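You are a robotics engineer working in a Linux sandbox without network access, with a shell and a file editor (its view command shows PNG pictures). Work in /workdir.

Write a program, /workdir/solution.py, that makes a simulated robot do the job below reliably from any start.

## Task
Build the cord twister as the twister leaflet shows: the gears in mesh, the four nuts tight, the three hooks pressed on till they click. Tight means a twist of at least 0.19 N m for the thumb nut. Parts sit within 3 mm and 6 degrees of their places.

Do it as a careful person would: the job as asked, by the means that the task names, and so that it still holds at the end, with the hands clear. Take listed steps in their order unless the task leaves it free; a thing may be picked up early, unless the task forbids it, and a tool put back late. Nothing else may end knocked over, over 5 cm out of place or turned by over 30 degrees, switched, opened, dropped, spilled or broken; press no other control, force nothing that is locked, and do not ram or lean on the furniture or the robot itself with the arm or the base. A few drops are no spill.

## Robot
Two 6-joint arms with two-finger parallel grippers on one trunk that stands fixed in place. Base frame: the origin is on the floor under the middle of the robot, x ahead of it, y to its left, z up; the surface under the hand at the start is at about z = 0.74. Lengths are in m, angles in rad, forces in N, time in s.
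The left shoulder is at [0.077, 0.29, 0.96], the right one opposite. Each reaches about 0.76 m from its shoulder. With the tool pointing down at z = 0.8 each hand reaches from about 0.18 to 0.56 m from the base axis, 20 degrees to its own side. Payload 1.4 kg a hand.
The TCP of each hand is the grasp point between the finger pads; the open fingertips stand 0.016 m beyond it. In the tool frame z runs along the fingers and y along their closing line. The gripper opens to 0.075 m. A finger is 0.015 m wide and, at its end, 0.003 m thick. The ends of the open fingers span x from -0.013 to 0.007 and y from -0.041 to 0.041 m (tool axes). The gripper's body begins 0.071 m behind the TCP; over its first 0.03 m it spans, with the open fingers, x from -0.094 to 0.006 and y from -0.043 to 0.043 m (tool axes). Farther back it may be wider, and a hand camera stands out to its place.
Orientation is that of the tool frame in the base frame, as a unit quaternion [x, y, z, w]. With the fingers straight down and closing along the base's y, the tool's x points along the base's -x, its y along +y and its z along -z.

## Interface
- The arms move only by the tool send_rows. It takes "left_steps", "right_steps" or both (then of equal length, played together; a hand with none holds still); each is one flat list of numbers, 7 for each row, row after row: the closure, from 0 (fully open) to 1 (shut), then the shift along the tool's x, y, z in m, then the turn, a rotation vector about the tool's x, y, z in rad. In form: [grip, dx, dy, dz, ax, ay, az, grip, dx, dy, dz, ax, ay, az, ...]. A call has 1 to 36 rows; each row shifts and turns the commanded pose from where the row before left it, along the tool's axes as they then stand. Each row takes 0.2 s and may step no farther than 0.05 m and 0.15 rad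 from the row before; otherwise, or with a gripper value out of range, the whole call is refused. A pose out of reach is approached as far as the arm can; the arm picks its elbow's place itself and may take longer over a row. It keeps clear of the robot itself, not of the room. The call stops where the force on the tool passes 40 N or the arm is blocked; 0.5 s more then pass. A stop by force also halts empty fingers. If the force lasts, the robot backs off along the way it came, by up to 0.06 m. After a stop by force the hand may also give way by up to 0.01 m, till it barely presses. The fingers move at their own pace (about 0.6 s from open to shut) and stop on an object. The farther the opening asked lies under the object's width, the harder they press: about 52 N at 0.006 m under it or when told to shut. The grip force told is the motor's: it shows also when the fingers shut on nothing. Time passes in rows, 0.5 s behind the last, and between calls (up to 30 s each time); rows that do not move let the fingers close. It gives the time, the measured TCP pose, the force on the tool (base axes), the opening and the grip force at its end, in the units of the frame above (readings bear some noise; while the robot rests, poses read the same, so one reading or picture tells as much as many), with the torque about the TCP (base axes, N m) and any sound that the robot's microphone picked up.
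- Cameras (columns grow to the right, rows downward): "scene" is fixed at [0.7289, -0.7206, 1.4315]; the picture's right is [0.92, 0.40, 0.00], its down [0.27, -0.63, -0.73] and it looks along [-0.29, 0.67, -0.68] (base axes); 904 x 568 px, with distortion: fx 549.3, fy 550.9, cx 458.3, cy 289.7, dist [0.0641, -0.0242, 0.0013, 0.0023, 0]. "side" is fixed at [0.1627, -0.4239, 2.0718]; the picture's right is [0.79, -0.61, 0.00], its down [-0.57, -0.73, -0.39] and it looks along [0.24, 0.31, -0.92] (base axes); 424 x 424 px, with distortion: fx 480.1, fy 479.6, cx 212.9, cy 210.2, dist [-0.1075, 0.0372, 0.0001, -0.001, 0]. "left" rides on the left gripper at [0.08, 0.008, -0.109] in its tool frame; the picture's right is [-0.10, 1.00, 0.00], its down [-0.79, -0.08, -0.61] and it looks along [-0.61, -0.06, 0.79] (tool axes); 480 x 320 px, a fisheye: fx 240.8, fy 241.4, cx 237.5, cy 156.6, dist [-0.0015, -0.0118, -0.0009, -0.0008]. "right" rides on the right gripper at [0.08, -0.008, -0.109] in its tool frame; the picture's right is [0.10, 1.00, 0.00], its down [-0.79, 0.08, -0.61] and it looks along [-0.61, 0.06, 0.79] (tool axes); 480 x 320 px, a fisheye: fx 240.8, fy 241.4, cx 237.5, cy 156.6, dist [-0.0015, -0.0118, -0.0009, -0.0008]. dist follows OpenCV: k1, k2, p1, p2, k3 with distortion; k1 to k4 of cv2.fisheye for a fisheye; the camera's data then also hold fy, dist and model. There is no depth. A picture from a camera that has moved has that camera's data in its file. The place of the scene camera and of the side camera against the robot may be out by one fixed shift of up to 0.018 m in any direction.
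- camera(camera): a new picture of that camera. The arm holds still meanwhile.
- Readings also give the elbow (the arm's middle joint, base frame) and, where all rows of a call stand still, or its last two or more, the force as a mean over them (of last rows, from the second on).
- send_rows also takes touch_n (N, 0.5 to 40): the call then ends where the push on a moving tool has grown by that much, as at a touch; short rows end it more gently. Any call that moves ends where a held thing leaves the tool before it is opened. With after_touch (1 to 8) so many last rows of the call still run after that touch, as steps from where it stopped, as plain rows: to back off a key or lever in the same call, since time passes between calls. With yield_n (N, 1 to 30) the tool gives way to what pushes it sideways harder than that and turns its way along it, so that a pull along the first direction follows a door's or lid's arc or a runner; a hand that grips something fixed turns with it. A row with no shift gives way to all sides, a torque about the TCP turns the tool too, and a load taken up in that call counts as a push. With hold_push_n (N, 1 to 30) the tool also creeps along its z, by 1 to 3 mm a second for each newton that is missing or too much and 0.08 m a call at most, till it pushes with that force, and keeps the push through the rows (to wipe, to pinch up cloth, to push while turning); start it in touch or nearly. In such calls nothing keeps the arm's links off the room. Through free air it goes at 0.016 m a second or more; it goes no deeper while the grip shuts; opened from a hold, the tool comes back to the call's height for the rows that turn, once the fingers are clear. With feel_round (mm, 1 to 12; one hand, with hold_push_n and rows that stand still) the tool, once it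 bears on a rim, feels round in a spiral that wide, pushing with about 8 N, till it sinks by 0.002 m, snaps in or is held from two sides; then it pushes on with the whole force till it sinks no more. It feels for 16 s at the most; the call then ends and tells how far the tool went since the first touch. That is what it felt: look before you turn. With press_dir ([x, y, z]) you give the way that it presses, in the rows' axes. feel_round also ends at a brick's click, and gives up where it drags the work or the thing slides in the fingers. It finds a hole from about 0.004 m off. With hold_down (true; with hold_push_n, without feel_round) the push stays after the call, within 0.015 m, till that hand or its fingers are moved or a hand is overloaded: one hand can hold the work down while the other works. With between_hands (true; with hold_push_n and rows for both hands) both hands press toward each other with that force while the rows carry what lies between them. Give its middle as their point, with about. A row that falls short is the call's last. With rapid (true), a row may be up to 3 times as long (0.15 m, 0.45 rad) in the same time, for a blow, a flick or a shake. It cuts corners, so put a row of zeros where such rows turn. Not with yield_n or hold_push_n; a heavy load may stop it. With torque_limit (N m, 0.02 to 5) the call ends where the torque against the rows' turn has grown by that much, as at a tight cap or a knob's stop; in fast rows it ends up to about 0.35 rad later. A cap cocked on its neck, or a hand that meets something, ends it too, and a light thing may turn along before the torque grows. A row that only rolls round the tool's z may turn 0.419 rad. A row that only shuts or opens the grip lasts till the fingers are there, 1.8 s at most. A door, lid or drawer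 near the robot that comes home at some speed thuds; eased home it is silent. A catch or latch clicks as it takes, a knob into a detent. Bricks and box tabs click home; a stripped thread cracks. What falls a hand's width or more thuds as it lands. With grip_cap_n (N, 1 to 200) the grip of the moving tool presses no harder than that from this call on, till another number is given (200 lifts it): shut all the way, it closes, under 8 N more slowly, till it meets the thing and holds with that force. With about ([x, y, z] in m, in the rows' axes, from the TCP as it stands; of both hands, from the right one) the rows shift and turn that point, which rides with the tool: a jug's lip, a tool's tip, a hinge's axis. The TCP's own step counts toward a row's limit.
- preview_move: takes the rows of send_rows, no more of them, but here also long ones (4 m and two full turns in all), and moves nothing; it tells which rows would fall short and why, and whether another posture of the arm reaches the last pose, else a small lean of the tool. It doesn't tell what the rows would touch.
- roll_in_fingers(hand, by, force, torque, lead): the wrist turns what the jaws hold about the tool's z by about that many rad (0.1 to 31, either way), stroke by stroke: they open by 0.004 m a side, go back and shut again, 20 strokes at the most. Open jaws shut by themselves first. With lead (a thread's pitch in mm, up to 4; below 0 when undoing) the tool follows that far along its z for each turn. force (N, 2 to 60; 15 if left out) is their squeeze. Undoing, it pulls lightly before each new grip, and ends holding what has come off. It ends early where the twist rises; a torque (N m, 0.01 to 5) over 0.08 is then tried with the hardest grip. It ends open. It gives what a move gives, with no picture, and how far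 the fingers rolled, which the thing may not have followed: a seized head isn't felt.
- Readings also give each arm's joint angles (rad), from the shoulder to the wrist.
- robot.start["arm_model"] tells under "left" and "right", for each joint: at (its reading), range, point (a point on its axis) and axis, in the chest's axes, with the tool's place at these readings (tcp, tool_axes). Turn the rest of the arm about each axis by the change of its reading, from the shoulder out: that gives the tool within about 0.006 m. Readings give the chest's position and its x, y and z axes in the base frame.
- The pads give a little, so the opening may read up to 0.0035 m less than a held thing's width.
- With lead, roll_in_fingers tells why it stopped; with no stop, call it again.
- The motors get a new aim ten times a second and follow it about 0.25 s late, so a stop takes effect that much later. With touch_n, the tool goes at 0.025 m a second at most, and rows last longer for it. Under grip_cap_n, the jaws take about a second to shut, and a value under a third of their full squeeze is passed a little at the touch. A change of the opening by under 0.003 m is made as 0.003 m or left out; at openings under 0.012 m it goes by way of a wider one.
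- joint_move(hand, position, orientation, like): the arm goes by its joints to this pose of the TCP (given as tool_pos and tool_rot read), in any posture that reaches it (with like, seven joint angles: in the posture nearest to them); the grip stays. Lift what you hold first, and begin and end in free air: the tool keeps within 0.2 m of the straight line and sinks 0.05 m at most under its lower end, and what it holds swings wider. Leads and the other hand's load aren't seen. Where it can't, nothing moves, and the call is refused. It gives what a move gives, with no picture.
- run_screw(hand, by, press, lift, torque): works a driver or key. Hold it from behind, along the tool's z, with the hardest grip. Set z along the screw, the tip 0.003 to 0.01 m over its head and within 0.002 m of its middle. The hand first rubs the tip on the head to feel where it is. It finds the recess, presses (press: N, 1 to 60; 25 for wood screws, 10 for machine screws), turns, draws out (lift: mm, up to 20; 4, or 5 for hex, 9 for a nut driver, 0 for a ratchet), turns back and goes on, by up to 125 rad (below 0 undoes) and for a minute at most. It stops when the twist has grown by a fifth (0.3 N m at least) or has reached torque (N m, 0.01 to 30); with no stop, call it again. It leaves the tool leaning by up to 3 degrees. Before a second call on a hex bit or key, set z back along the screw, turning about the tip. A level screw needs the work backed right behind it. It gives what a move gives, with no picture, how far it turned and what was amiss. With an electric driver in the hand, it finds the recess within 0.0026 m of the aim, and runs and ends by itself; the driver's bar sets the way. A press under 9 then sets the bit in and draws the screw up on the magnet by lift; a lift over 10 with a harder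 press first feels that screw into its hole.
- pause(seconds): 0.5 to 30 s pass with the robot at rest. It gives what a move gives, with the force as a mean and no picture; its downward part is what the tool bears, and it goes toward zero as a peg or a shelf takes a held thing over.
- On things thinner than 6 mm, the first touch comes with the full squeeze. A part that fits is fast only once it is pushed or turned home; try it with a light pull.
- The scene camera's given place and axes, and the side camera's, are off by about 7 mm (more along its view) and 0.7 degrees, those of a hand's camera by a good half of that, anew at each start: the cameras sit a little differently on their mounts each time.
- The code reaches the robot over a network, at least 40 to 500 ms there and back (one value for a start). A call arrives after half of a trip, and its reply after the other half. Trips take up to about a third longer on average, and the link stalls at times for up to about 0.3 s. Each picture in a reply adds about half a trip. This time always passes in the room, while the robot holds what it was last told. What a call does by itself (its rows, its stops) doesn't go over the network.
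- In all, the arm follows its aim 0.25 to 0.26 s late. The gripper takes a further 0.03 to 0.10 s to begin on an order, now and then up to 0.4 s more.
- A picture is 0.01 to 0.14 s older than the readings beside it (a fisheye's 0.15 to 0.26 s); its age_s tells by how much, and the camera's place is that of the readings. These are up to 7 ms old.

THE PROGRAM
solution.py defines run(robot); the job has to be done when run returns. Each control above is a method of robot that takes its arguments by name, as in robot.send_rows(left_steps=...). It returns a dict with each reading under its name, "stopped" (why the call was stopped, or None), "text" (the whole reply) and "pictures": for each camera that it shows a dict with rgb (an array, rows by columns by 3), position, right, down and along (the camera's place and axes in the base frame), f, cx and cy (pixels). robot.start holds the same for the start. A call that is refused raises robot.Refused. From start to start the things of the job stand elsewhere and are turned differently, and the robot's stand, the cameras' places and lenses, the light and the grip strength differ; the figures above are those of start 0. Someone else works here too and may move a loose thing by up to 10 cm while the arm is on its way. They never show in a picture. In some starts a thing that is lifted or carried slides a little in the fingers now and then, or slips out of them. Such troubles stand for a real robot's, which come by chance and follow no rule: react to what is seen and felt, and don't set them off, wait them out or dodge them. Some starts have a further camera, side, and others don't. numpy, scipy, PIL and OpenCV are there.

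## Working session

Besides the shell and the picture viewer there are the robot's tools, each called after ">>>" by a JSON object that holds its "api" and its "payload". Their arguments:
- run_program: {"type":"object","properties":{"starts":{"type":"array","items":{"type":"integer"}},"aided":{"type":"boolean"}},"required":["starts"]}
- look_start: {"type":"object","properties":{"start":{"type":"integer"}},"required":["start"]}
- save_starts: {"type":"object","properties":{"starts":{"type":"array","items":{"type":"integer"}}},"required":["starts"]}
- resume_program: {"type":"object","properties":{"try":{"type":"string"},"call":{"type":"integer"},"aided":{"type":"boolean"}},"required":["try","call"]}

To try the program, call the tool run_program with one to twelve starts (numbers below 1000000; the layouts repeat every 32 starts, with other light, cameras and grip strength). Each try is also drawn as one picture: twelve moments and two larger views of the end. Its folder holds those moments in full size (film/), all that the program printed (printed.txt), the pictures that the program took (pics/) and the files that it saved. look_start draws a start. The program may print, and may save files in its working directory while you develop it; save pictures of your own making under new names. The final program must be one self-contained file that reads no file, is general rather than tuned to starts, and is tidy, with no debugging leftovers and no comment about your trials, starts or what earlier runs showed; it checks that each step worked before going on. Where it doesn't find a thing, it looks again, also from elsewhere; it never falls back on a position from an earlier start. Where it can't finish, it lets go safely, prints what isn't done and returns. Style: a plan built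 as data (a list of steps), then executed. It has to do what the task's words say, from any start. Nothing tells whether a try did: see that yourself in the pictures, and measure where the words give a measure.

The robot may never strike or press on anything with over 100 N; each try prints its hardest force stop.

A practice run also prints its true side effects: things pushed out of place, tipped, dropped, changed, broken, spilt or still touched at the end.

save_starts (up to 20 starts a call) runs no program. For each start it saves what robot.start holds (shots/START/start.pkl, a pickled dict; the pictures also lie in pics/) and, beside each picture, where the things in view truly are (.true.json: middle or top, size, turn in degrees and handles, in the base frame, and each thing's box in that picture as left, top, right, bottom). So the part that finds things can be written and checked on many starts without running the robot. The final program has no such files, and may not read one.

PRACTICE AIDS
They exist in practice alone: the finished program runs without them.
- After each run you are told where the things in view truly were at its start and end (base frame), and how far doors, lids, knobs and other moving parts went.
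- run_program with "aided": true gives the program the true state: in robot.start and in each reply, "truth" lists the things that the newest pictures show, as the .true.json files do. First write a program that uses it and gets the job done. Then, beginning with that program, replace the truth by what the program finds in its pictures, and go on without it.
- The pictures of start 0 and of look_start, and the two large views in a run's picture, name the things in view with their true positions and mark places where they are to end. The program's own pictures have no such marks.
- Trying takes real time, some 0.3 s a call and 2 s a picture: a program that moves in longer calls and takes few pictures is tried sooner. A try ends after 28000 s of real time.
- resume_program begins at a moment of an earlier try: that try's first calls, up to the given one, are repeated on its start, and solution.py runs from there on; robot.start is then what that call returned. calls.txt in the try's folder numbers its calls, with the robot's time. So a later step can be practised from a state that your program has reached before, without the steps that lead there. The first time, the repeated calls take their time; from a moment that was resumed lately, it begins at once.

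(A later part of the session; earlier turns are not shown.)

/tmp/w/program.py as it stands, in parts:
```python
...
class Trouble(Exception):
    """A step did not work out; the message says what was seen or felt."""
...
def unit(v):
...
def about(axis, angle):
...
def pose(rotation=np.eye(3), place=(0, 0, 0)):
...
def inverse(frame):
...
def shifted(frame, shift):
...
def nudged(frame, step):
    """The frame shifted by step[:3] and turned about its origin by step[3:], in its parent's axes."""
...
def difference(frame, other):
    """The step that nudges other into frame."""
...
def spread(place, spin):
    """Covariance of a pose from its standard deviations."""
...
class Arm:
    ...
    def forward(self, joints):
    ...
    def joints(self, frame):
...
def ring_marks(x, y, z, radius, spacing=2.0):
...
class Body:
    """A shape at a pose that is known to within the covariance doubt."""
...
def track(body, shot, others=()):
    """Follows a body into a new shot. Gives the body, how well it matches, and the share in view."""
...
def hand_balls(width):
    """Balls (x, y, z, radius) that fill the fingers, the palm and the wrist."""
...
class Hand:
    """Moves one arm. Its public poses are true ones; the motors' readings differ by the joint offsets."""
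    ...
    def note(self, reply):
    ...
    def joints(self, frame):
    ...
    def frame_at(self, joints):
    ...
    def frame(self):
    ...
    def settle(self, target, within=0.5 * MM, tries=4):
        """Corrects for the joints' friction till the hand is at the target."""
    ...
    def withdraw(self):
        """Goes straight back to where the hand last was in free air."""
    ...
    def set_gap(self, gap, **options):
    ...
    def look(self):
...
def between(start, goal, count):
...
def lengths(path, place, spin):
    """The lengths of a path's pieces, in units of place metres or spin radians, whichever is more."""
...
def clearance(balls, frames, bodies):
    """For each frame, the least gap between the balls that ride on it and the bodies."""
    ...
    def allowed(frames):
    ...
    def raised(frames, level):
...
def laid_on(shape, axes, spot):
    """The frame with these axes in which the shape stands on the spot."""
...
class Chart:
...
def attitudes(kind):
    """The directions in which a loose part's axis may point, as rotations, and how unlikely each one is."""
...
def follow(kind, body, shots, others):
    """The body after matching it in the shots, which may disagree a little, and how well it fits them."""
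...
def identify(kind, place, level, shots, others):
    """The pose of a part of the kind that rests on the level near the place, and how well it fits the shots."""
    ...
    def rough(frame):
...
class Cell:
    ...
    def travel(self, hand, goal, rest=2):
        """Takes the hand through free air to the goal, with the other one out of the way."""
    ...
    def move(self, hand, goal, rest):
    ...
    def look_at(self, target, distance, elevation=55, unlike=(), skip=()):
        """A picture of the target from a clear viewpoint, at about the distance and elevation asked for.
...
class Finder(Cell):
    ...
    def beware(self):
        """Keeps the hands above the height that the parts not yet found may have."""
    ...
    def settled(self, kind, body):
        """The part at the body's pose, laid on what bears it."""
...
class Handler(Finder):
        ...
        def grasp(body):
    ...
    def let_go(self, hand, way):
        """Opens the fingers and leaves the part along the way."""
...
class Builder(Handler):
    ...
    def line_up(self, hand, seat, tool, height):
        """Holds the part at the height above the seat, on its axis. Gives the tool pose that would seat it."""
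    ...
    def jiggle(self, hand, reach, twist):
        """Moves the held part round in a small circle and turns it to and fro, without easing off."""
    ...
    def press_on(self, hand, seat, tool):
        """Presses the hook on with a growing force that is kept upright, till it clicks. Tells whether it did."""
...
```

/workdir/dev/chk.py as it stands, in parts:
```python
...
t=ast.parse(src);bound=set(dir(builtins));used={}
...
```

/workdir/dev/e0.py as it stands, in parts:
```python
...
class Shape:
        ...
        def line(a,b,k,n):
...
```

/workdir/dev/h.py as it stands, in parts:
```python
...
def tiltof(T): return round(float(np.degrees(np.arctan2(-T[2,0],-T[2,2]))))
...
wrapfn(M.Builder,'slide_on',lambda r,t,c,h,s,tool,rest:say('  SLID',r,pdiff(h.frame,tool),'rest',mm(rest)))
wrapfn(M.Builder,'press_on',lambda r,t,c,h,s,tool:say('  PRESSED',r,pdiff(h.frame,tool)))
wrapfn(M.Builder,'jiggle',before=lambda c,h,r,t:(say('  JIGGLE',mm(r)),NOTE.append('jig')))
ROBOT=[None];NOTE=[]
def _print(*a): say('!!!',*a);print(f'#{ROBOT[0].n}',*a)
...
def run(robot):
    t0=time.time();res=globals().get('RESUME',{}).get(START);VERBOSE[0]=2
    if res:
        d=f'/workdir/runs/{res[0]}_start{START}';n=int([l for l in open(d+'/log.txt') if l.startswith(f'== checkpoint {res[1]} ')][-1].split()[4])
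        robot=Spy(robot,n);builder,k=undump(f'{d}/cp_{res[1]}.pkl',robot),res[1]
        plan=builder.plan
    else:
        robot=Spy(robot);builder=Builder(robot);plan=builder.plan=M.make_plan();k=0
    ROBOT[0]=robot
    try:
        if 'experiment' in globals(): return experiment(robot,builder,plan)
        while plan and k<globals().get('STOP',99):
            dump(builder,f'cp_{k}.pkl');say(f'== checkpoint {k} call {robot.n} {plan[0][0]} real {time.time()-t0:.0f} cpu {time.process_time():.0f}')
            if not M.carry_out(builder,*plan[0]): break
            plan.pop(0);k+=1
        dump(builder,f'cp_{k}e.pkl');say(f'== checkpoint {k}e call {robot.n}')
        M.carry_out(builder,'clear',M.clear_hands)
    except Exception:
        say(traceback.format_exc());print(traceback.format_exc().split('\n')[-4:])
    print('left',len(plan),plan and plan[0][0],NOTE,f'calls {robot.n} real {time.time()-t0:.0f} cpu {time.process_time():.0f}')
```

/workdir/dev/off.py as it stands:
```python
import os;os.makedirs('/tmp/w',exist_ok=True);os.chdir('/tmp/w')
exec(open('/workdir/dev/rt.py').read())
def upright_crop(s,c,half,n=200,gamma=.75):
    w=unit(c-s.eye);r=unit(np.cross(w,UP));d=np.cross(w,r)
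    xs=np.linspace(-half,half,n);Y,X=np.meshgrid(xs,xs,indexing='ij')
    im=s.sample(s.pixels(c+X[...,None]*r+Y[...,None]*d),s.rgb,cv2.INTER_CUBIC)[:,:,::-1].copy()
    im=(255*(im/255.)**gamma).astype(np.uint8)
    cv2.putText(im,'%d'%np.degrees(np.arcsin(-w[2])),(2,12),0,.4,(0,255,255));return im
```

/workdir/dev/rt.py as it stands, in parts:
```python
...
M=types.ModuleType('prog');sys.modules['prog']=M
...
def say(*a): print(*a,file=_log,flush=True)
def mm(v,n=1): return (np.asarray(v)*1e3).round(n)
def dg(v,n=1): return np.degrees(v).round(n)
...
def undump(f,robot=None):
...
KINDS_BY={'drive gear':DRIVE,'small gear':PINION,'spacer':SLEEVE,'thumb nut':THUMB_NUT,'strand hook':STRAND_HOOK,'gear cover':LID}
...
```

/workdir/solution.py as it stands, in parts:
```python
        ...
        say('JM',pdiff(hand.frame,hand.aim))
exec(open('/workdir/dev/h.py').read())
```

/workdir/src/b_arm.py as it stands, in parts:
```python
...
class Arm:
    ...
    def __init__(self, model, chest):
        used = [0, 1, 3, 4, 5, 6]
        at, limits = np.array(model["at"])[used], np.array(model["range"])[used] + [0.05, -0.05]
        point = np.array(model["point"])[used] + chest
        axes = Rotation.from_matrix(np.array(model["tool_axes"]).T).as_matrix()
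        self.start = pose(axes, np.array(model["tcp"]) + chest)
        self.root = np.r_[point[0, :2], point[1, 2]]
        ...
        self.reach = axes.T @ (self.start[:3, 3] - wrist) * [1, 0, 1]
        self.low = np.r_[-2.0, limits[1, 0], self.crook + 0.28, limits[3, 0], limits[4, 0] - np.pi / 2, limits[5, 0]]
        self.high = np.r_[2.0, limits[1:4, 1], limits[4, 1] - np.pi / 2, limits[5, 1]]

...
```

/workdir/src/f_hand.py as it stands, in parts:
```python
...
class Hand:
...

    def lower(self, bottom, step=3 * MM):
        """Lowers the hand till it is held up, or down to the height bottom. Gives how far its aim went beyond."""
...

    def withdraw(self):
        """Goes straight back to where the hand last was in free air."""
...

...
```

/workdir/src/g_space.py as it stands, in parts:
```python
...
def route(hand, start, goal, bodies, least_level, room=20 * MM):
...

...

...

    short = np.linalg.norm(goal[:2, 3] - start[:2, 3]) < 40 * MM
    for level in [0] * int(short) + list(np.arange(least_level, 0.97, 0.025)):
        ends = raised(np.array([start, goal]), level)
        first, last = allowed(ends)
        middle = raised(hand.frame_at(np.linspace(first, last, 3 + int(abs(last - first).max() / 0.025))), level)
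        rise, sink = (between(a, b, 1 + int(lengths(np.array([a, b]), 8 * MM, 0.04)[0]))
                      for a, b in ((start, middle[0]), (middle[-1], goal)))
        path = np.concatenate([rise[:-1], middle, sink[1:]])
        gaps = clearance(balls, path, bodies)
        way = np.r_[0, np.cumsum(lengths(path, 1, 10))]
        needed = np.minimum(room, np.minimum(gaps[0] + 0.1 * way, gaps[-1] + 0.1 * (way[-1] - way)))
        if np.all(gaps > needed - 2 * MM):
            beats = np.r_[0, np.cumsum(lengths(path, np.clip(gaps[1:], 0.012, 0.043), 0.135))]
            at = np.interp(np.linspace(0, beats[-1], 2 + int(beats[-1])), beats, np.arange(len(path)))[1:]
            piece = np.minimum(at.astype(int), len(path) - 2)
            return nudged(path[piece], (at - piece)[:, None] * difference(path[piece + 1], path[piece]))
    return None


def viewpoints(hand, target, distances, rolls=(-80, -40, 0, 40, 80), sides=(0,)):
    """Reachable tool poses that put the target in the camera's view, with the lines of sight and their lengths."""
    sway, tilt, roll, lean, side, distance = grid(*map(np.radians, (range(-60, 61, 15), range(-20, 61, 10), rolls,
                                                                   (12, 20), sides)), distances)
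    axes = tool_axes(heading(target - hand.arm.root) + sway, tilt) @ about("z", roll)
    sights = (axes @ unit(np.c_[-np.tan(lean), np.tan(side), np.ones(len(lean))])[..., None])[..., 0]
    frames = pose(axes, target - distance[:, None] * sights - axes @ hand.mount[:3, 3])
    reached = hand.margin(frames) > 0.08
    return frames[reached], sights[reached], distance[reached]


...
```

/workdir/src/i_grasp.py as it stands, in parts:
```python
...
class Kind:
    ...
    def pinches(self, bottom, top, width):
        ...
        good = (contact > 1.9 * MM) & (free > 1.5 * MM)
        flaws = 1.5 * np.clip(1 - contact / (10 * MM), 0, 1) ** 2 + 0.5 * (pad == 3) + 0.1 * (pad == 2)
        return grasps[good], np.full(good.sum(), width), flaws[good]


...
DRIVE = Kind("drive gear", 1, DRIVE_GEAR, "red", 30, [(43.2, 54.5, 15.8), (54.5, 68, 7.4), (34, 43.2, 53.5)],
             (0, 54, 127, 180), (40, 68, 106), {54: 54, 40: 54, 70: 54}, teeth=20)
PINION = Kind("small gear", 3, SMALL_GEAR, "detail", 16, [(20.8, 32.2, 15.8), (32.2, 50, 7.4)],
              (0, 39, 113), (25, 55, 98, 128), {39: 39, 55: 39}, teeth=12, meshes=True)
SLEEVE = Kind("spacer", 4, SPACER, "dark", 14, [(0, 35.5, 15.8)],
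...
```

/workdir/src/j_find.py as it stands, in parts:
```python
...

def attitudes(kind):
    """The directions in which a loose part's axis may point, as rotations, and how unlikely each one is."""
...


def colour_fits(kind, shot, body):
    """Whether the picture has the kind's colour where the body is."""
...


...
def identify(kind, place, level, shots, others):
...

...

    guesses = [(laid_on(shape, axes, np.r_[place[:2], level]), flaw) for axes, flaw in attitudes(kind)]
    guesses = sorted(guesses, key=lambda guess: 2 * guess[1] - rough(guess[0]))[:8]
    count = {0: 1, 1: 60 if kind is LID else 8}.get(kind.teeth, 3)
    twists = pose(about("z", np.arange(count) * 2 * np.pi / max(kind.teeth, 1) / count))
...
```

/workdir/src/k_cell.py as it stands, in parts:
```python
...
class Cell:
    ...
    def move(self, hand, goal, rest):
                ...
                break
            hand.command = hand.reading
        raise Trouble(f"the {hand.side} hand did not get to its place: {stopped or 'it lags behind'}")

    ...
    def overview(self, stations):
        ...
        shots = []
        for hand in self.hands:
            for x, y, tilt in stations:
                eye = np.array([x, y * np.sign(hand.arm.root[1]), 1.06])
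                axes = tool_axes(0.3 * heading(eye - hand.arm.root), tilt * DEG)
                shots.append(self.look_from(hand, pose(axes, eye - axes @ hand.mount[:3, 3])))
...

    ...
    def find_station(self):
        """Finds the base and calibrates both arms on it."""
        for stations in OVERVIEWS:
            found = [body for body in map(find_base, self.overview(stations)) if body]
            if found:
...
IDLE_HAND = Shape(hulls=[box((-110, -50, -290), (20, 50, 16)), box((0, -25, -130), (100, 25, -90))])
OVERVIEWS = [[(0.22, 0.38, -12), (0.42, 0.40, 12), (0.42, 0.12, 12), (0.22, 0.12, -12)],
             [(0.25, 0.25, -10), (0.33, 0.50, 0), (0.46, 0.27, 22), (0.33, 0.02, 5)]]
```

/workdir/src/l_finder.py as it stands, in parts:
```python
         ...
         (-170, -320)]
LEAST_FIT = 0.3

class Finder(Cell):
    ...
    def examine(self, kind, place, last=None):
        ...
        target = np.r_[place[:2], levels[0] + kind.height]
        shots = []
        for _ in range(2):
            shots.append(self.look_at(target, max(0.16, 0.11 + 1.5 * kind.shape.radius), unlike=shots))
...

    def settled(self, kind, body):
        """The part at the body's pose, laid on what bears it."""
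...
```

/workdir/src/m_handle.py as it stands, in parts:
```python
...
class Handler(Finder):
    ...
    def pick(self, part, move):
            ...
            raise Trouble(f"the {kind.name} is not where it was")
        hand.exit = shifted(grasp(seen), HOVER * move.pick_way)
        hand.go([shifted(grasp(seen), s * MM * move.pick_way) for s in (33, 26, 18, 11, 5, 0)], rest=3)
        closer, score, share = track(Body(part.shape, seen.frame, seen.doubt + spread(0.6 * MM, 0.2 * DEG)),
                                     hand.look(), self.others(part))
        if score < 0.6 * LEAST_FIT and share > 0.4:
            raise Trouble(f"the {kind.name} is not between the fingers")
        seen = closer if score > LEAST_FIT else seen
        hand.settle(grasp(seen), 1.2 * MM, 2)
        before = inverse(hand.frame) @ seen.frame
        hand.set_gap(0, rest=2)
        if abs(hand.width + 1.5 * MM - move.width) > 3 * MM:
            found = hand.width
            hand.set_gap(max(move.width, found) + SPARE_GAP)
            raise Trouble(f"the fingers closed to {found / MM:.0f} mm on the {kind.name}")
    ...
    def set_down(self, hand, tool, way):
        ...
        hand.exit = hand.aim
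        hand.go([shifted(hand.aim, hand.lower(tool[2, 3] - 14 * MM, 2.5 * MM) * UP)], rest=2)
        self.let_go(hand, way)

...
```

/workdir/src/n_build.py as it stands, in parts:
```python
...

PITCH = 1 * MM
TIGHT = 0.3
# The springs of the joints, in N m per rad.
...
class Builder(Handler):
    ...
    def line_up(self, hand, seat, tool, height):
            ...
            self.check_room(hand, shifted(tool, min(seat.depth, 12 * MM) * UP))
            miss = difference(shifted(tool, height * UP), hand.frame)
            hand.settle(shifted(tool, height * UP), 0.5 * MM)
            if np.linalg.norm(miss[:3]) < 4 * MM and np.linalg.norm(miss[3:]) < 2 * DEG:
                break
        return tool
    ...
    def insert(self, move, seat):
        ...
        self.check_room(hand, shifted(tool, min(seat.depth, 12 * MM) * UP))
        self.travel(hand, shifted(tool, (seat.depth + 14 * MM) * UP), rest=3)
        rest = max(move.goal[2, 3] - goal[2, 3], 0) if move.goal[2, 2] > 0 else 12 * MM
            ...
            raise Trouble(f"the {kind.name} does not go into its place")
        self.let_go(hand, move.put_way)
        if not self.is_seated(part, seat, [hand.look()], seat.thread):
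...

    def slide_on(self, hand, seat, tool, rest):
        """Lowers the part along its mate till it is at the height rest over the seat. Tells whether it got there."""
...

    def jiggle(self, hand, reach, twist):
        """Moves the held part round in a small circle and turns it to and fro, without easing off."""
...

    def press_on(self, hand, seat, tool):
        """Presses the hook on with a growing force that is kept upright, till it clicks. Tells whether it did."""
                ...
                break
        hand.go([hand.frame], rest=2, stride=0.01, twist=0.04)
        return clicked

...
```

View /workdir/v/m.png

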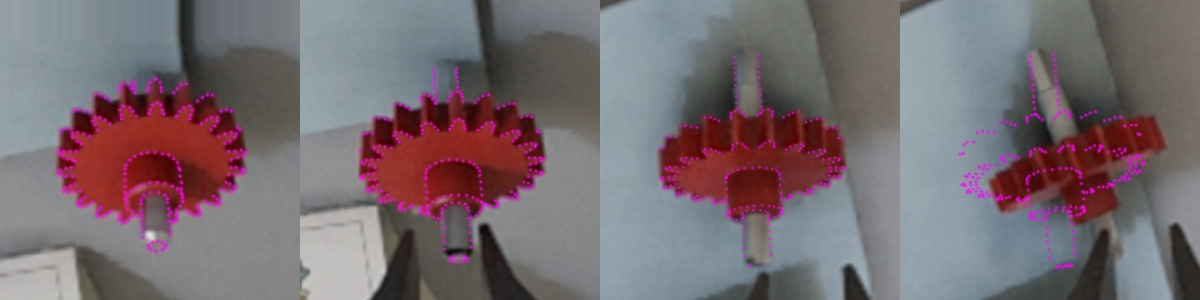

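```bash
cd /workdir; cat > dev/ed.py <<'E'
import sys
def sub(f,old,new):
    p='/workdir/src/'+[x for x in __import__('os').listdir('/workdir/src') if x.startswith(f)][0] if len(f)==1 else '/workdir/'+f
    s=open(p).read()
    if s.count(old)!=1: print('!!! FAILED',f,s.count(old),old[:70]);return
    open(p,'w').write(s.replace(old,new))
def cut(f,start,end,new):
    p='/workdir/src/'+[x for x in __import__('os').listdir('/workdir/src') if x.startswith(f)][0] if len(f)==1 else '/workdir/'+f
    s=open(p).read()
    if s.count(start)!=1: print('!!! FAILED',f,s.count(start),start[:70]);return
    i=s.index(start);j=s.index(end,i+1) if end else len(s)
    open(p,'w').write(s[:i]+new+s[j:])
E
python - <<'E'
exec(open('/workdir/dev/ed.py').read())
sub('b','self.crook + 0.28','self.crook + 0.31')
cut('f','    def lower(self','    def withdraw','''    def anchor(self):
        """Makes the command known, by a move of the joints to the nearest pose with some reach to spare."""
        goal = self.arm.forward(np.clip(self.arm.joints(self.reading), self.arm.low + 0.05, self.arm.high - 0.05))
        like = np.maximum(self.reply[self.side + "_joint angles"], [-9, -9, -9, self.arm.low[2] + 0.1, -9, -9, -9])
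        self.note(self.robot.joint_move(hand=self.side, position=goal[:3, 3].tolist(), like=like.tolist(),
                                        orientation=Rotation.from_matrix(goal[:3, :3]).as_quat().tolist()))
        self.command = goal

    def lower(self, bottom, step=2.5 * MM, line=None):
        """Lowers the hand down to the height bottom, and tells whether it was held up before.

        While the hand is above the pose line, its load is steered to pass where that pose has it.
        """
        free = None
        while self.frame[2, 3] > bottom:
            before, aim = self.frame[2, 3], shifted(self.aim, -step * UP)
            if free is not None and line is not None and before > line[2, 3]:
                load = self.load.frame
                gains = [0.7, 0.7, 0, 0, 0, 0.6 * (self.load.shape.radius > 60 * MM)]
                aim = nudged(aim @ load, gains * difference(line @ load, self.frame @ load)) @ inverse(load)
            self.go([aim], rest=2, stride=5 * MM)
            state = np.array([self.frame[2, 3] - self.aim[2, 3], self.force[2]])
            free = state if free is None else free
            lag, push = state - free
            if lag > 5 * MM or push > 4 or (lag > 2 * MM and push > 1.5 and before - self.frame[2, 3] < 0.4 * step):
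                return True
        return False

    def ease(self):
        """Stops pressing."""
        self.go([self.frame], rest=2, stride=0.01, twist=0.04)

''')
cut('g','    short = np.linalg','def viewpoints','''    short = np.linalg.norm(goal[:2, 3] - start[:2, 3]) < 40 * MM
    options = []
    for level in [0] * int(short) + list(np.arange(least_level, 0.97, 0.025)):
        first, last = allowed(raised(np.array([start, goal]), level))
        middle = raised(hand.frame_at(np.linspace(first, last, 3 + int(abs(last - first).max() / 0.025))), level)
        rise, sink = (between(a, b, 1 + int(lengths(np.array([a, b]), 8 * MM, 0.04)[0]))
                      for a, b in ((start, middle[0]), (middle[-1], goal)))
        path = np.concatenate([rise[:-1], middle, sink[1:]])
        gaps = clearance(balls, path, bodies)
        way = np.r_[0, np.cumsum(lengths(path, 1, 10))]
        lack = np.minimum(room, np.minimum(gaps[0] + 0.1 * way, gaps[-1] + 0.1 * (way[-1] - way))) - gaps
        if lack.max() < 2 * MM:
            return paced(path, gaps)
        if gaps[len(rise) - 1:].min() > min(gaps[-1], 4 * MM) - 2 * MM:
            options.append((lack[len(rise) - 1:].max() + 0.02 * level, path, gaps))
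    return paced(*min(options, key=lambda option: option[0])[1:]) if options else None


def paced(path, gaps):
    """Waypoints along the path, one for each row: the closer to something, the slower."""
    beats = np.r_[0, np.cumsum(lengths(path, np.clip(gaps[1:], 0.012, 0.043), 0.135))]
    at = np.interp(np.linspace(0, beats[-1], 2 + int(beats[-1])), beats, np.arange(len(path)))[1:]
    piece = np.minimum(at.astype(int), len(path) - 2)
    return nudged(path[piece], (at - piece)[:, None] * difference(path[piece + 1], path[piece]))


''')
sub('k','            hand.command = hand.reading\n','            hand.anchor()\n')
sub('k','''        for stations in OVERVIEWS:
            found''','''        for hand in self.hands:
            hand.anchor()
        for stations in OVERVIEWS:
            found''')
sub('k','(0.42, 0.40, 12), (0.42, 0.12, 12)','(0.40, 0.40, 12), (0.40, 0.12, 12)')
sub('i','(0, 54, 127, 180), (40, 68, 106)','(0, 54, 133), (40, 68, 106, 120)')
sub('i','(0, 39, 113)','(0, 39, 115)')
sub('i','''        flaws = 1.5 * np.clip(1 - contact / (10 * MM), 0, 1) ** 2 + 0.5 * (pad == 3) + 0.1 * (pad == 2)
''','''        ahead = np.min([clearance(hand_balls(width + SPARE_GAP), shifted(grasps, 3 * MM * grasps[:, :3, :3] @ error),
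                                  [Body(self.shape, pose())]) for error in unit(errors[:3])], 0)
        flaws = (1.5 * np.clip(1 - contact / (10 * MM), 0, 1) ** 2 + 0.5 * (pad == 3) + 0.1 * (pad == 2)
                 + 0.4 * np.clip(1 - ahead / (2 * MM), 0, 1))
''')
cut('j','def attitudes','def colour_fits','''def attitudes(tilt):
    """Rotations that give a part's axis the tilt (in degrees), with headings all round."""
    count = 1 + int(22 * abs(np.sin(tilt * DEG)))
    return about("z", np.arange(count) * 2 * np.pi / count) @ about("y", tilt * DEG)


''')
cut('j','    guesses = [(laid_on','    count = {0','''    guesses = []
    for tilt in kind.tilts + kind.leans:
        frames, flaw = [laid_on(shape, axes, np.r_[place[:2], level]) for axes in attitudes(tilt)], 0.04 * (tilt in kind.leans)
        scores = np.array([rough(frame) for frame in frames]) - 2 * flaw
        guesses += [(score + (score == scores.max() and not flaw), frame, flaw) for score, frame in zip(scores, frames)]
    guesses = [guess[1:] for guess in sorted(guesses, key=lambda guess: -guess[0])[:10]]
''')
cut('l','        shots = []\n        for _ in range(2):','    def settled','''        distance, shots = max(0.16, 0.11 + 1.5 * kind.shape.radius), []
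        guesses = [] if last is None else [last]
        for count in (2, 3):
            while len(shots) < count:
                shots.append(self.look_at(target, distance, unlike=shots))
            found = [follow(kind, Body(kind.shape, frame, spread(4 * MM, 5 * DEG)), shots, self.others()) for frame in guesses]
            for level in levels:
                if all(score < GOOD_FIT for _, score in found[len(guesses):]):
                    found.append(identify(kind, np.r_[target[:2], level + kind.height], level, shots, self.others()))
            body, score = max(found, key=lambda entry: entry[1])
            if not 0.6 * LEAST_FIT < score < GOOD_FIT:
                break
            guesses, target = [body.frame], body.middle
        if score < LEAST_FIT or any(np.linalg.norm(part.middle - body.middle) < 10 * MM for part in self.parts):
            return False
        self.parts.append(self.settled(kind, body))
        self.beware()
        return True

''')
sub('l','LEAST_FIT = 0.3','LEAST_FIT, GOOD_FIT = 0.3, 0.43')
cut('m','        hand.exit = shifted(grasp(seen), HOVER','        if abs(hand.width + 1.5','''        hand.exit = shifted(grasp(seen), HOVER * move.pick_way)
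        for steps in ((33, 26, 19, 14), (9, 4, 0)):
            hand.go([shifted(grasp(seen), s * MM * move.pick_way) for s in steps], rest=3)
            closer, score, share = track(Body(part.shape, seen.frame, seen.doubt + spread(0.6 * MM, 0.2 * DEG)),
                                         hand.look(), self.others(part))
            if score < 0.6 * LEAST_FIT and share > 0.4:
                raise Trouble(f"the {kind.name} is not between the fingers")
            seen = closer if score > LEAST_FIT else seen
        hand.settle(grasp(seen), 1.2 * MM, 2)
        before = inverse(hand.frame) @ seen.frame
        hand.set_gap(0, rest=2, grip_cap_n=7)
        hand.set_gap(0, rest=2, grip_cap_n=200)
''')
sub('m','''        hand.go([shifted(hand.aim, hand.lower(tool[2, 3] - 14 * MM, 2.5 * MM) * UP)], rest=2)
''','''        hand.lower(tool[2, 3] - 14 * MM)
        hand.ease()
''')
sub('n','''            miss = difference(shifted(tool, height * UP), hand.frame)
            hand.settle(shifted(tool, height * UP), 0.5 * MM)
            if np.linalg.norm(miss[:3]) < 4 * MM and np.linalg.norm(miss[3:]) < 2 * DEG:
''','''            miss = difference(shifted(tool, height * UP), hand.frame)
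            hand.settle(shifted(tool, height * UP), 1.5 * MM, 2)
            if np.linalg.norm(miss[:3]) < 5 * MM and np.linalg.norm(miss[3:]) < 2 * DEG:
''')
cut('n','        self.travel(hand, shifted(tool, (seat.depth + 14','        self.let_go(hand, move.put_way)','''        self.travel(hand, shifted(tool, (seat.depth + 12 * MM) * UP), rest=3)
        rest = max(move.goal[2, 3] - goal[2, 3], 0) if move.goal[2, 2] > 0 else 12 * MM
        for offsets in TAPS:
            tool = self.line_up(hand, seat, tool, seat.depth + 11 * MM)
            hand.exit = hand.aim
            if self.enter(hand, seat, tool, offsets):
                if self.press_on(hand, tool) if kind is STRAND_HOOK else self.slide_on(hand, seat, tool, rest):
                    break
            hand.withdraw()
        else:
            raise Trouble(f"the {kind.name} does not go into its place")
''')
cut('n','    def slide_on','    def jiggle','''    def enter(self, hand, seat, tool, offsets):
        """Taps the part on its mate, at the offsets from where it seems to fit, till it sinks in."""
        rim, above = shifted(tool, seat.depth * UP), hand.aim
        for count, offset in enumerate(offsets):
            if count:
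                hand.go([shifted(above, np.r_[offset, 0] * MM)], rest=1, stride=8 * MM)
            if not hand.lower(rim[2, 3] - 4.5 * MM, line=shifted(rim, np.r_[offset, 1.5] * MM)):
                return True
        return False

    def slide_on(self, hand, seat, tool, rest):
        """Lowers the part along its mate till it is at the height rest over the seat. Tells whether it got there."""
        floor = tool[2, 3] + rest
        for reach in (0, 1, 1.7, 2.5):
            if reach:
                self.jiggle(hand, reach * MM, 5 * DEG * reach * (seat.kind is PINION))
            if not hand.lower(floor + 10 * MM, 7 * MM):
                hand.lower(floor - 3 * MM)
            if np.linalg.norm(difference(hand.frame @ hand.load.frame, tool @ hand.load.frame)[:2]) > 5 * MM:
                break
            if hand.frame[2, 3] < floor + 3.5 * MM:
                hand.ease()
                return True
        return False

''')
sub('n','def press_on(self, hand, seat, tool):','def press_on(self, hand, tool):')
sub('n','''        hand.go([hand.frame], rest=2, stride=0.01, twist=0.04)
        return clicked''','''        hand.ease()
        return clicked''')
sub('n','PITCH = 1 * MM\n','''# Rounds of offsets (mm) at which a part is tried on its mate; before each round the hand looks again.
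TAPS = [[(0, 0)] * 2] + [[(0, 0)] + list(ring_marks(0, 0, 0, reach, 9)[first::2, :2])
                         for reach, first in ((0.9, 0), (1.5, 1), (2.3, 0), (1.2, 1))]
PITCH = 1 * MM
''')
sub('dev/h.py',"lambda r,t,c,h,s,tool:say('  PRESSED'","lambda r,t,c,h,tool:say('  PRESSED'")
sub('dev/h.py',"ROBOT=[None]","""_lowf=M.Hand.lower
def _low(h,bottom,step=.0025,line=None):
    if line is None: return _lowf(h,bottom,step)
    tr=[];go=h.go
    def g(*a,**k): go(*a,**k);tr.append(difference(h.frame@h.load.frame,line@h.load.frame))
    h.go=g
    try: r=_lowf(h,bottom,step,line)
    finally: del h.go
    fr=[d for d in tr if d[2]>-.001] or tr[:1]
    say(f'  TAP {h.part.kind.name} {"blocked" if r else "IN"} free {mm(fr[-1][:3])} {dg(fr[-1][3:])} end {mm(tr[-1][:3])} tilt {tiltof(h.frame)}');NOTE.append('x' if r else h.part.kind.name[-5:]);return r
_low.__name__='lower';M.Hand.lower=_low
ROBOT=[None]""")
sub('dev/h.py',"plan and plan[0][0],NOTE,","plan and plan[0][0],' '.join(NOTE),")
E
python dev/chk.py; cat > dev/t37.py <<'E'
exec(open('/workdir/dev/off.py').read())
for f in sorted(glob.glob('/workdir/runs/029_start*/id/*.pkl')):
    kind,place,level,shots,others,T=undump(f)
    if kind not in (DRIVE,) and not (kind is PINION and level<.76): continue
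    t0=time.time();b,sc=identify(kind,place,level,shots,others)
    T=[t for t in T if KINDS_BY.get(t['name']) is kind];t=min(T,key=lambda t:np.linalg.norm(np.array(t['centre'])-b.middle))
    print(f[18:],kind.name,f'{sc:.2f}',dg(np.arccos(b.frame[2,2]),0),'true',t['tilt'],mm(np.array(t['centre'])-b.middle,0),f'{time.time()-t0:.1f}s')
E
python dev/t37.py
```

```text
undefined {}
unused []
self.x undefined set()
attrs unused set()
long [1187, 1287, 1418, 1520, 1672, 1889, 1997] lines 2025
start0/id/004.pkl drive gear 0.72 1.0 true 0 [ 0. -2.  2.] 3.6s
start0/id/034.pkl drive gear 0.72 1.0 true 0 [ 0. -3.  2.] 3.6s
start0/id/038.pkl drive gear 0.00 56.0 true 54 [  7. -39.  -0.] 3.8s
start0/id/040.pkl drive gear 0.62 54.0 true 54 [ 1. -4.  2.] 3.9s
start0/id/044.pkl drive gear 0.59 55.0 true 54 [ 4. -4. -1.] 4.0s
start0/id/062.pkl drive gear 0.12 53.0 true 133 [ 32. -12.  -7.] 4.2s
start0/id/064.pkl drive gear 0.24 51.0 true 133 [13. 12. -4.] 4.3s
start0/id/066.pkl drive gear 0.24 53.0 true 133 [-15.  18.   3.] 4.3s
start0/id/068.pkl drive gear 0.24 55.0 true 133 [ 12.  10. -11.] 4.3s
start0/id/070.pkl drive gear 0.48 134.0 true 133 [ 3. -3.  3.] 4.7s
start0/id/075.pkl drive gear 0.51 55.0 true 54 [ 2. -5. -1.] 4.0s
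start10/id/004.pkl drive gear 0.64 1.0 true 0 [-9. -1.  1.] 3.7s
start13/id/004.pkl drive gear 0.70 1.0 true 0 [ 6. -8.  0.] 3.7s
start13/id/034.pkl drive gear 0.68 1.0 true 0 [ 8. -9.  0.] 3.9s
start13/id/079.pkl small gear 0.65 37.0 true 37 [ 5. -3. -4.] 2.8s
start13/id/091.pkl small gear 0.58 40.0 true 38 [ 5. -1. -4.] 2.7s
start5/id/004.pkl drive gear 0.67 0.0 true 0 [-5.  2. -0.] 3.8s
start9/id/004.pkl drive gear 0.74 0.0 true 0 [-12.   6.   4.] 4.1s
start9/id/038.pkl drive gear 0.52 54.0 true 54 [-9.  2.  2.] 4.2s
start9/id/043.pkl drive gear 0.61 133.0 true 133 [-7.  4. -1.] 4.2s
start9/id/048.pkl drive gear 0.15 5.0 true 54 [17. -9. -9.] 4.0s
start9/id/050.pkl drive gear 0.56 54.0 true 54 [-6.  4.  0.] 4.0s
```

```bash
cd /workdir; printf "STOP=99\nexec(open('/workdir/dev/h.py').read())\n" > solution.py
```

```text
(no output)
```

>>> {"api": "run_program", "payload": {"starts": [5,0,9,10,13,16], "aided": true}}

```text
start 5: the program ran to its end; ended at 1016 s after 568 calls; force stops 0; side effects: none; picture: runs/031_start5/film.png
truly, at the start (base frame, m): drive gear middle [0.539, 0.395, 0.783], turned 103.0 degrees; small gear middle [0.415, 0.29, 0.8], turned -90.0 degrees; small gear middle [0.355, 0.29, 0.8], turned -90.0 degrees; small gear middle [0.295, 0.29, 0.8], turned -90.0 degrees; spacer middle [0.373, -0.033, 0.766], turned 15.0 degrees; spacer middle [0.323, -0.025, 0.766], turned -96.0 degrees; spacer middle [0.312, -0.184, 0.766], turned 34.0 degrees; spacer middle [0.307, -0.138, 0.766], turned 159.0 degrees; gear cover middle [0.472, -0.107, 0.775], turned -90.0 degrees; thumb nut middle [0.322, 0.023, 0.755], turned -70.0 degrees; thumb nut middle [0.229, 0.132, 0.751], turned 63.0 degrees; thumb nut middle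 [0.341, -0.265, 0.747], turned 42.0 degrees; thumb nut middle [0.396, -0.224, 0.747], turned -178.0 degrees; strand hook middle [0.257, 0.218, 0.756], turned 117.0 degrees; strand hook middle [0.284, 0.355, 0.756], turned -38.0 degrees; strand hook middle [0.274, 0.396, 0.756], turned 25.0 degrees
truly, at the end (base frame, m): drive gear middle [0.44, 0.115, 0.791], turned 90.0 degrees; small gear middle [0.481, 0.115, 0.805], turned -106.0 degrees; small gear middle [0.42, 0.15, 0.805], turned -115.0 degrees; small gear middle [0.42, 0.08, 0.805], turned -126.0 degrees; spacer middle [0.499, 0.173, 0.796], turned 45.0 degrees; spacer middle [0.498, 0.057, 0.796], turned -76.0 degrees; spacer middle [0.381, 0.057, 0.796], turned 64.0 degrees; spacer middle [0.382, 0.173, 0.796], turned -162.0 degrees; gear cover middle [0.44, 0.116, 0.825], turned -90.0 degrees; thumb nut middle [0.498, 0.173, 0.831], turned 66.0 degrees; thumb nut middle [0.228, 0.132, 0.751], turned 62.0 degrees; thumb nut middle [0.341, -0.265, 0.747], turned 42.0 degrees; thumb nut middle [0.396, -0.224, 0.747], turned -178.0 degrees; strand hook middle [0.257, 0.218, 0.756], turned 117.0 degrees; strand hook middle [0.284, 0.355, 0.756], turned -38.0 degrees; strand hook middle [0.274, 0.396, 0.756], turned 25.0 degrees
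#518 tighten nut 1: the nut is not on its stud
#527 tighten nut 1: the nut is not on its stud
#536 tighten nut 1: the nut is not on its stud
#545 tighten nut 1: the nut is not on its stud
#556 tighten nut 1: the nut is not on its stud
#565 tighten nut 1: the nut is not on its stud
left 10 tighten nut 1  gear x x x x x  gear  gear  gear x pacer pacer pacer pacer cover b nut calls 568 real 863 cpu 102

start 0: the program ran to its end; ended at 5434 s after 3701 calls; force stops 1, the hardest at 42 N; side effects: none; picture: runs/031_start0/film.png
truly, at the start (base frame, m): drive gear middle [0.637, 0.277, 0.783], turned -48.0 degrees; small gear middle [0.515, 0.14, 0.8], turned -90.0 degrees; small gear middle [0.455, 0.14, 0.8], turned -90.0 degrees; small gear middle [0.395, 0.14, 0.8], turned -90.0 degrees; spacer middle [0.677, -0.11, 0.758], turned 127.0 degrees; spacer middle [0.359, 0.049, 0.766], turned -117.0 degrees; spacer middle [0.396, -0.399, 0.758], turned -148.0 degrees; spacer middle [0.342, -0.395, 0.758], turned 29.0 degrees; gear cover middle [0.572, -0.257, 0.775], turned -90.0 degrees; thumb nut middle [0.406, 0.077, 0.755], turned -73.0 degrees; thumb nut middle [0.499, -0.155, 0.755], turned -48.0 degrees; thumb nut middle [0.428, -0.299, 0.755], turned -90.0 degrees; thumb nut middle [0.588, -0.422, 0.747], turned -23.0 degrees; strand hook middle [0.363, 0.289, 0.75], turned 6.0 degrees; strand hook middle [0.518, 0.192, 0.756], turned -30.0 degrees; strand hook middle [0.352, 0.196, 0.756], turned 113.0 degrees
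truly, at the end (base frame, m): drive gear middle [0.545, -0.031, 0.791], turned -43.0 degrees; small gear middle [0.586, -0.031, 0.805], turned -89.0 degrees; small gear middle [0.525, 0.003, 0.805], turned -102.0 degrees; small gear middle [0.525, -0.066, 0.805], turned -113.0 degrees; spacer middle [0.603, 0.027, 0.796], turned 136.0 degrees; spacer middle [0.603, -0.089, 0.796], turned 145.0 degrees; spacer middle [0.486, 0.026, 0.796], turned -74.0 degrees; spacer middle [0.486, -0.089, 0.796], turned 80.0 degrees; gear cover middle [0.545, -0.031, 0.825], turned -91.0 degrees; thumb nut middle [0.603, 0.027, 0.825], turned -120.0 degrees; thumb nut middle [0.502, -0.152, 0.755], turned -48.0 degrees; thumb nut middle [0.431, -0.296, 0.755], turned -90.0 degrees; thumb nut middle [0.588, -0.422, 0.747], turned -23.0 degrees; strand hook middle [0.366, 0.291, 0.75], turned 8.0 degrees; strand hook middle [0.522, 0.194, 0.756], turned -30.0 degrees; strand hook middle [0.356, 0.199, 0.756], turned 113.0 degrees
#663 slide spacer 2 on: the spacer does not go into its place
#818 slide spacer 2 on: the spacer does not go into its place
#1014 slide spacer 2 on: the spacer does not go into its place
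#1210 slide spacer 2 on: the spacer does not go into its place
#1404 slide spacer 2 on: the spacer does not go into its place
#1678 slide spacer 3 on: the right hand was stopped: stopped in row 3 (right hand): the force on the tool passed its limit at 42 N (the readings are from after the stop); the commanded pose is now the measured one
#1807 set nut 1 on: the thumb nut is not where it was
#2068 tighten nut 1: the nut does not come tight
#2339 tighten nut 1: the nut does not come tight
#2588 tighten nut 1: the nut does not come tight
#2793 tighten nut 1: the nut does not come tight
#3163 tighten nut 1: the nut does not come tight
#3698 tighten nut 1: the nut does not come tight
left 10 tighten nut 1  gear x  gear  gear x x x x x x  gear x x x x x x x x x x x pacer jig x x x x x x x x x x x x x x x x x x x x x x x x x x x x x x x x x x x pacer x pacer pacer x x x x x x x x x x x x x x x x x x pacer jig pacer x x x x x x x x x x x x x x x pacer x x x x x x x x x x x x x x x x x x x x x x pacer x pacer jig x x x x x x x x x x x x x x x x x pacer jig jig pacer x x x x x x pacer jig x pacer pacer cover x b nut calls 3701 real 6726 cpu 136

start 9: the program ran to its end; ended at 7129 s after 4259 calls; force stops 0; side effects: none; picture: runs/031_start9/film.png
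truly, at the start (base frame, m): drive gear middle [0.658, 0.221, 0.783], turned -180.0 degrees; small gear middle [0.515, 0.14, 0.8], turned -90.0 degrees; small gear middle [0.455, 0.14, 0.8], turned -90.0 degrees; small gear middle [0.395, 0.14, 0.8], turned -90.0 degrees; spacer middle [0.362, 0.072, 0.766], turned 110.0 degrees; spacer middle [0.47, -0.137, 0.766], turned 103.0 degrees; spacer middle [0.583, -0.395, 0.758], turned -35.0 degrees; spacer middle [0.371, -0.393, 0.758], turned 51.0 degrees; gear cover middle [0.572, -0.257, 0.775], turned -90.0 degrees; thumb nut middle [0.349, 0.114, 0.755], turned -101.0 degrees; thumb nut middle [0.377, -0.131, 0.755], turned 73.0 degrees; thumb nut middle [0.486, -0.267, 0.755], turned 60.0 degrees; thumb nut middle [0.421, -0.41, 0.747], turned -14.0 degrees; strand hook middle [0.375, 0.005, 0.756], turned -152.0 degrees; strand hook middle [0.424, 0.194, 0.756], turned 178.0 degrees; strand hook middle [0.531, 0.267, 0.756], turned 33.0 degrees
truly, at the end (base frame, m): drive gear middle [0.54, -0.034, 0.791], turned -171.0 degrees; small gear middle [0.58, -0.035, 0.805], turned -93.0 degrees; small gear middle [0.521, 0.002, 0.805], turned -103.0 degrees; small gear middle [0.519, -0.068, 0.805], turned -112.0 degrees; spacer middle [0.596, -0.093, 0.796], turned 77.0 degrees; spacer middle [0.6, 0.022, 0.796], turned 51.0 degrees; spacer middle [0.483, 0.026, 0.796], turned 146.0 degrees; spacer middle [0.479, -0.09, 0.796], turned 89.0 degrees; gear cover middle [0.541, -0.034, 0.825], turned -92.0 degrees; thumb nut middle [0.6, 0.023, 0.825], turned 158.0 degrees; thumb nut middle [0.484, 0.026, 0.825], turned 33.0 degrees; thumb nut middle [0.596, -0.093, 0.825], turned 20.0 degrees; thumb nut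 middle [0.48, -0.09, 0.825], turned -23.0 degrees; strand hook middle [0.581, -0.035, 0.842], turned 56.0 degrees; strand hook middle [0.521, 0.001, 0.842], turned -87.0 degrees; strand hook middle [0.532, 0.269, 0.756], turned 33.0 degrees
#565 slide spacer 3 on: the spacer does not go into its place
#1012 tighten nut 1: the nut does not come tight
#1650 tighten nut 2: the nut does not come tight
#1989 tighten nut 2: the nut does not come tight
#2494 tighten nut 2: the nut does not come tight
#3079 tighten nut 3: the nut does not come tight
#3416 tighten nut 4: the nut does not come tight
#3824 tighten nut 4: the nut does not come tight
#4255 press hook 3 on: no hand can bring a hook to its place
#4255 press hook 3 on: no hand can bring a hook to its place
#4255 press hook 3 on: no hand can bring a hook to its place
#4255 press hook 3 on: no hand can bring a hook to its place
#4255 press hook 3 on: no hand can bring a hook to its place
#4255 press hook 3 on: no hand can bring a hook to its place
left 1 press hook 3 on  gear x  gear  gear x  gear pacer x x pacer x x x x x x x x x x x x x x x pacer x x x x x x pacer x x x pacer cover x b nut b nut b nut b nut hook x hook calls 4259 real 10320 cpu 133

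start 10: the program ran to its end; ended at 3260 s after 1399 calls; force stops 0; side effects: none; picture: runs/031_start10/film.png
truly, at the start (base frame, m): drive gear middle [0.364, 0.048, 0.783], turned 148.0 degrees; small gear middle [0.515, 0.19, 0.8], turned -90.0 degrees; small gear middle [0.455, 0.19, 0.8], turned -90.0 degrees; small gear middle [0.395, 0.19, 0.8], turned -90.0 degrees; spacer middle [0.355, -0.016, 0.766], turned 148.0 degrees; spacer middle [0.675, -0.13, 0.758], turned -152.0 degrees; spacer middle [0.458, -0.348, 0.758], turned 106.0 degrees; spacer middle [0.409, -0.381, 0.758], turned 97.0 degrees; gear cover middle [0.572, -0.207, 0.775], turned -90.0 degrees; thumb nut middle [0.549, 0.13, 0.755], turned 112.0 degrees; thumb nut middle [0.38, -0.074, 0.755], turned 136.0 degrees; thumb nut middle [0.433, -0.261, 0.755], turned 105.0 degrees; thumb nut middle [0.507, -0.324, 0.747], turned 155.0 degrees; strand hook middle [0.539, 0.262, 0.756], turned -100.0 degrees; strand hook middle [0.592, 0.298, 0.756], turned 41.0 degrees; strand hook middle [0.605, 0.227, 0.756], turned 133.0 degrees
truly, at the end (base frame, m): drive gear middle [0.542, 0.012, 0.791], turned -178.0 degrees; small gear middle [0.582, 0.011, 0.805], turned -113.0 degrees; small gear middle [0.523, 0.048, 0.805], turned -93.0 degrees; small gear middle [0.521, -0.022, 0.805], turned -103.0 degrees; spacer middle [0.599, -0.047, 0.796], turned 137.0 degrees; spacer middle [0.601, 0.069, 0.796], turned -114.0 degrees; spacer middle [0.485, 0.072, 0.796], turned 154.0 degrees; spacer middle [0.482, -0.044, 0.796], turned 135.0 degrees; gear cover middle [0.542, 0.013, 0.825], turned -92.0 degrees; thumb nut middle [0.601, 0.069, 0.825], turned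 48.0 degrees; thumb nut middle [0.381, -0.076, 0.755], turned 136.0 degrees; thumb nut middle [0.433, -0.263, 0.755], turned 105.0 degrees; thumb nut middle [0.507, -0.324, 0.747], turned 155.0 degrees; strand hook middle [0.541, 0.259, 0.756], turned -100.0 degrees; strand hook middle [0.594, 0.295, 0.756], turned 41.0 degrees; strand hook middle [0.607, 0.225, 0.756], turned 133.0 degrees
#616 tighten nut 1: the nut does not come tight
#768 tighten nut 1: the nut does not come tight
#931 tighten nut 1: the nut does not come tight
#1092 tighten nut 1: the nut does not come tight
#1242 tighten nut 1: the nut does not come tight
#1394 tighten nut 1: the nut does not come tight
left 10 tighten nut 1  gear  gear x  gear  gear pacer pacer pacer pacer cover b nut calls 1399 real 3515 cpu 84

start 13: the program ran to its end; ended at 4382 s after 2102 calls; force stops 0; side effects: none; picture: runs/031_start13/film.png
truly, at the start (base frame, m): drive gear middle [0.594, 0.423, 0.783], turned 25.0 degrees; small gear middle [0.515, 0.29, 0.8], turned -90.0 degrees; small gear middle [0.455, 0.29, 0.8], turned -90.0 degrees; small gear middle [0.395, 0.29, 0.8], turned -90.0 degrees; spacer middle [0.516, 0.002, 0.766], turned -41.0 degrees; spacer middle [0.447, -0.002, 0.766], turned -73.0 degrees; spacer middle [0.372, -0.152, 0.766], turned 77.0 degrees; spacer middle [0.547, -0.274, 0.758], turned 95.0 degrees; gear cover middle [0.572, -0.107, 0.775], turned -90.0 degrees; thumb nut middle [0.356, 0.083, 0.755], turned 90.0 degrees; thumb nut middle [0.344, 0.142, 0.755], turned 18.0 degrees; thumb nut middle [0.368, -0.2, 0.755], turned -74.0 degrees; thumb nut middle [0.661, -0.092, 0.755], turned -2.0 degrees; strand hook middle [0.377, 0.446, 0.75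], turned -18.0 degrees; strand hook middle [0.347, 0.387, 0.756], turned -35.0 degrees; strand hook middle [0.584, 0.369, 0.756], turned -97.0 degrees
truly, at the end (base frame, m): drive gear middle [0.541, 0.111, 0.791], turned 17.0 degrees; small gear middle [0.582, 0.111, 0.805], turned -106.0 degrees; small gear middle [0.521, 0.147, 0.805], turned -117.0 degrees; small gear middle [0.521, 0.077, 0.805], turned -127.0 degrees; spacer middle [0.601, 0.168, 0.796], turned -7.0 degrees; spacer middle [0.598, 0.052, 0.796], turned -61.0 degrees; spacer middle [0.482, 0.054, 0.796], turned -31.0 degrees; spacer middle [0.484, 0.17, 0.796], turned 137.0 degrees; gear cover middle [0.541, 0.111, 0.825], turned -91.0 degrees; thumb nut middle [0.356, 0.081, 0.755], turned 89.0 degrees; thumb nut middle [0.6, 0.169, 0.825], turned -75.0 degrees; thumb nut middle [0.367, -0.202, 0.755], turned -74.0 degrees; thumb nut middle [0.66, -0.095, 0.755], turned -2.0 degrees; strand hook middle [0.378, 0.444, 0.75], turned -16.0 degrees; strand hook middle [0.348, 0.385, 0.756], turned -35.0 degrees; strand hook middle [0.585, 0.366, 0.756], turned -98.0 degrees
#555 slide spacer 3 on: the spacer does not go into its place
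#888 tighten nut 1: the nut does not come tight
#1014 tighten nut 1: the nut does not come tight
#1282 tighten nut 1: the nut does not come tight
#1550 tighten nut 1: the nut does not come tight
#1818 tighten nut 1: the nut does not come tight
#2097 tighten nut 1: the nut does not come tight
left 10 tighten nut 1  gear  gear  gear  gear pacer pacer x x x x x x x x x x x x x x x x x x x pacer x x x x x x pacer jig x pacer jig x x x x x cover b nut calls 2102 real 5970 cpu 97

start 16: the program ran to its end; ended at 101 s after 75 calls; force stops 0; side effects: none; picture: runs/031_start16/film.png
truly, at the start (base frame, m): drive gear middle [0.542, 0.418, 0.783], turned 140.0 degrees; small gear middle [0.465, 0.34, 0.8], turned -90.0 degrees; small gear middle [0.405, 0.34, 0.8], turned -90.0 degrees; small gear middle [0.345, 0.34, 0.8], turned -90.0 degrees; spacer middle [0.399, 0.291, 0.766], turned -178.0 degrees; spacer middle [0.275, 0.059, 0.758], turned -73.0 degrees; spacer middle [0.295, -0.079, 0.766], turned -68.0 degrees; spacer middle [0.428, -0.13, 0.766], turned 104.0 degrees; gear cover middle [0.522, -0.057, 0.775], turned -90.0 degrees; thumb nut middle [0.448, 0.05, 0.755], turned -66.0 degrees; thumb nut middle [0.291, -0.002, 0.755], turned -173.0 degrees; thumb nut middle [0.609, -0.048, 0.755], turned 114.0 degrees; thumb nut middle [0.352, -0.168, 0.748], turned -150.0 degrees; strand hook middle [0.447, 0.511, 0.748], turned 99.0 degrees; strand hook middle [0.393, 0.411, 0.756], turned 21.0 degrees; strand hook middle [0.539, 0.552, 0.749], turned -102.0 degrees
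truly, at the end (base frame, m): drive gear middle [0.542, 0.418, 0.783], turned 140.0 degrees; small gear middle [0.465, 0.34, 0.8], turned -90.0 degrees; small gear middle [0.405, 0.34, 0.8], turned -90.0 degrees; small gear middle [0.345, 0.34, 0.8], turned -90.0 degrees; spacer middle [0.399, 0.291, 0.766], turned -178.0 degrees; spacer middle [0.275, 0.059, 0.758], turned -73.0 degrees; spacer middle [0.295, -0.079, 0.766], turned -68.0 degrees; spacer middle [0.428, -0.13, 0.766], turned 104.0 degrees; gear cover middle [0.522, -0.057, 0.775], turned -90.0 degrees; thumb nut middle [0.448, 0.05, 0.755], turned -66.0 degrees; thumb nut middle [0.291, -0.002, 0.755], turned -173.0 degrees; thumb nut middle [0.609, -0.048, 0.755], turned 114.0 degrees; thumb nut middle [0.352, -0.168, 0.748], turned -150.0 degrees; strand hook middle [0.447, 0.511, 0.748], turned 99.0 degrees; strand hook middle [0.393, 0.411, 0.756], turned 21.0 degrees; strand hook middle [0.539, 0.552, 0.749], turned -102.0 degrees
#13 find the base: the left hand did not get to its place: it lags behind
#25 find the base: the left hand did not get to its place: it lags behind
#37 find the base: the left hand did not get to its place: it lags behind
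#49 find the base: the left hand did not get to its place: it lags behind
#61 find the base: the left hand did not get to its place: it lags behind
#73 find the base: the left hand did not get to its place: it lags behind
left 22 find the base  calls 75 real 56 cpu 2
```

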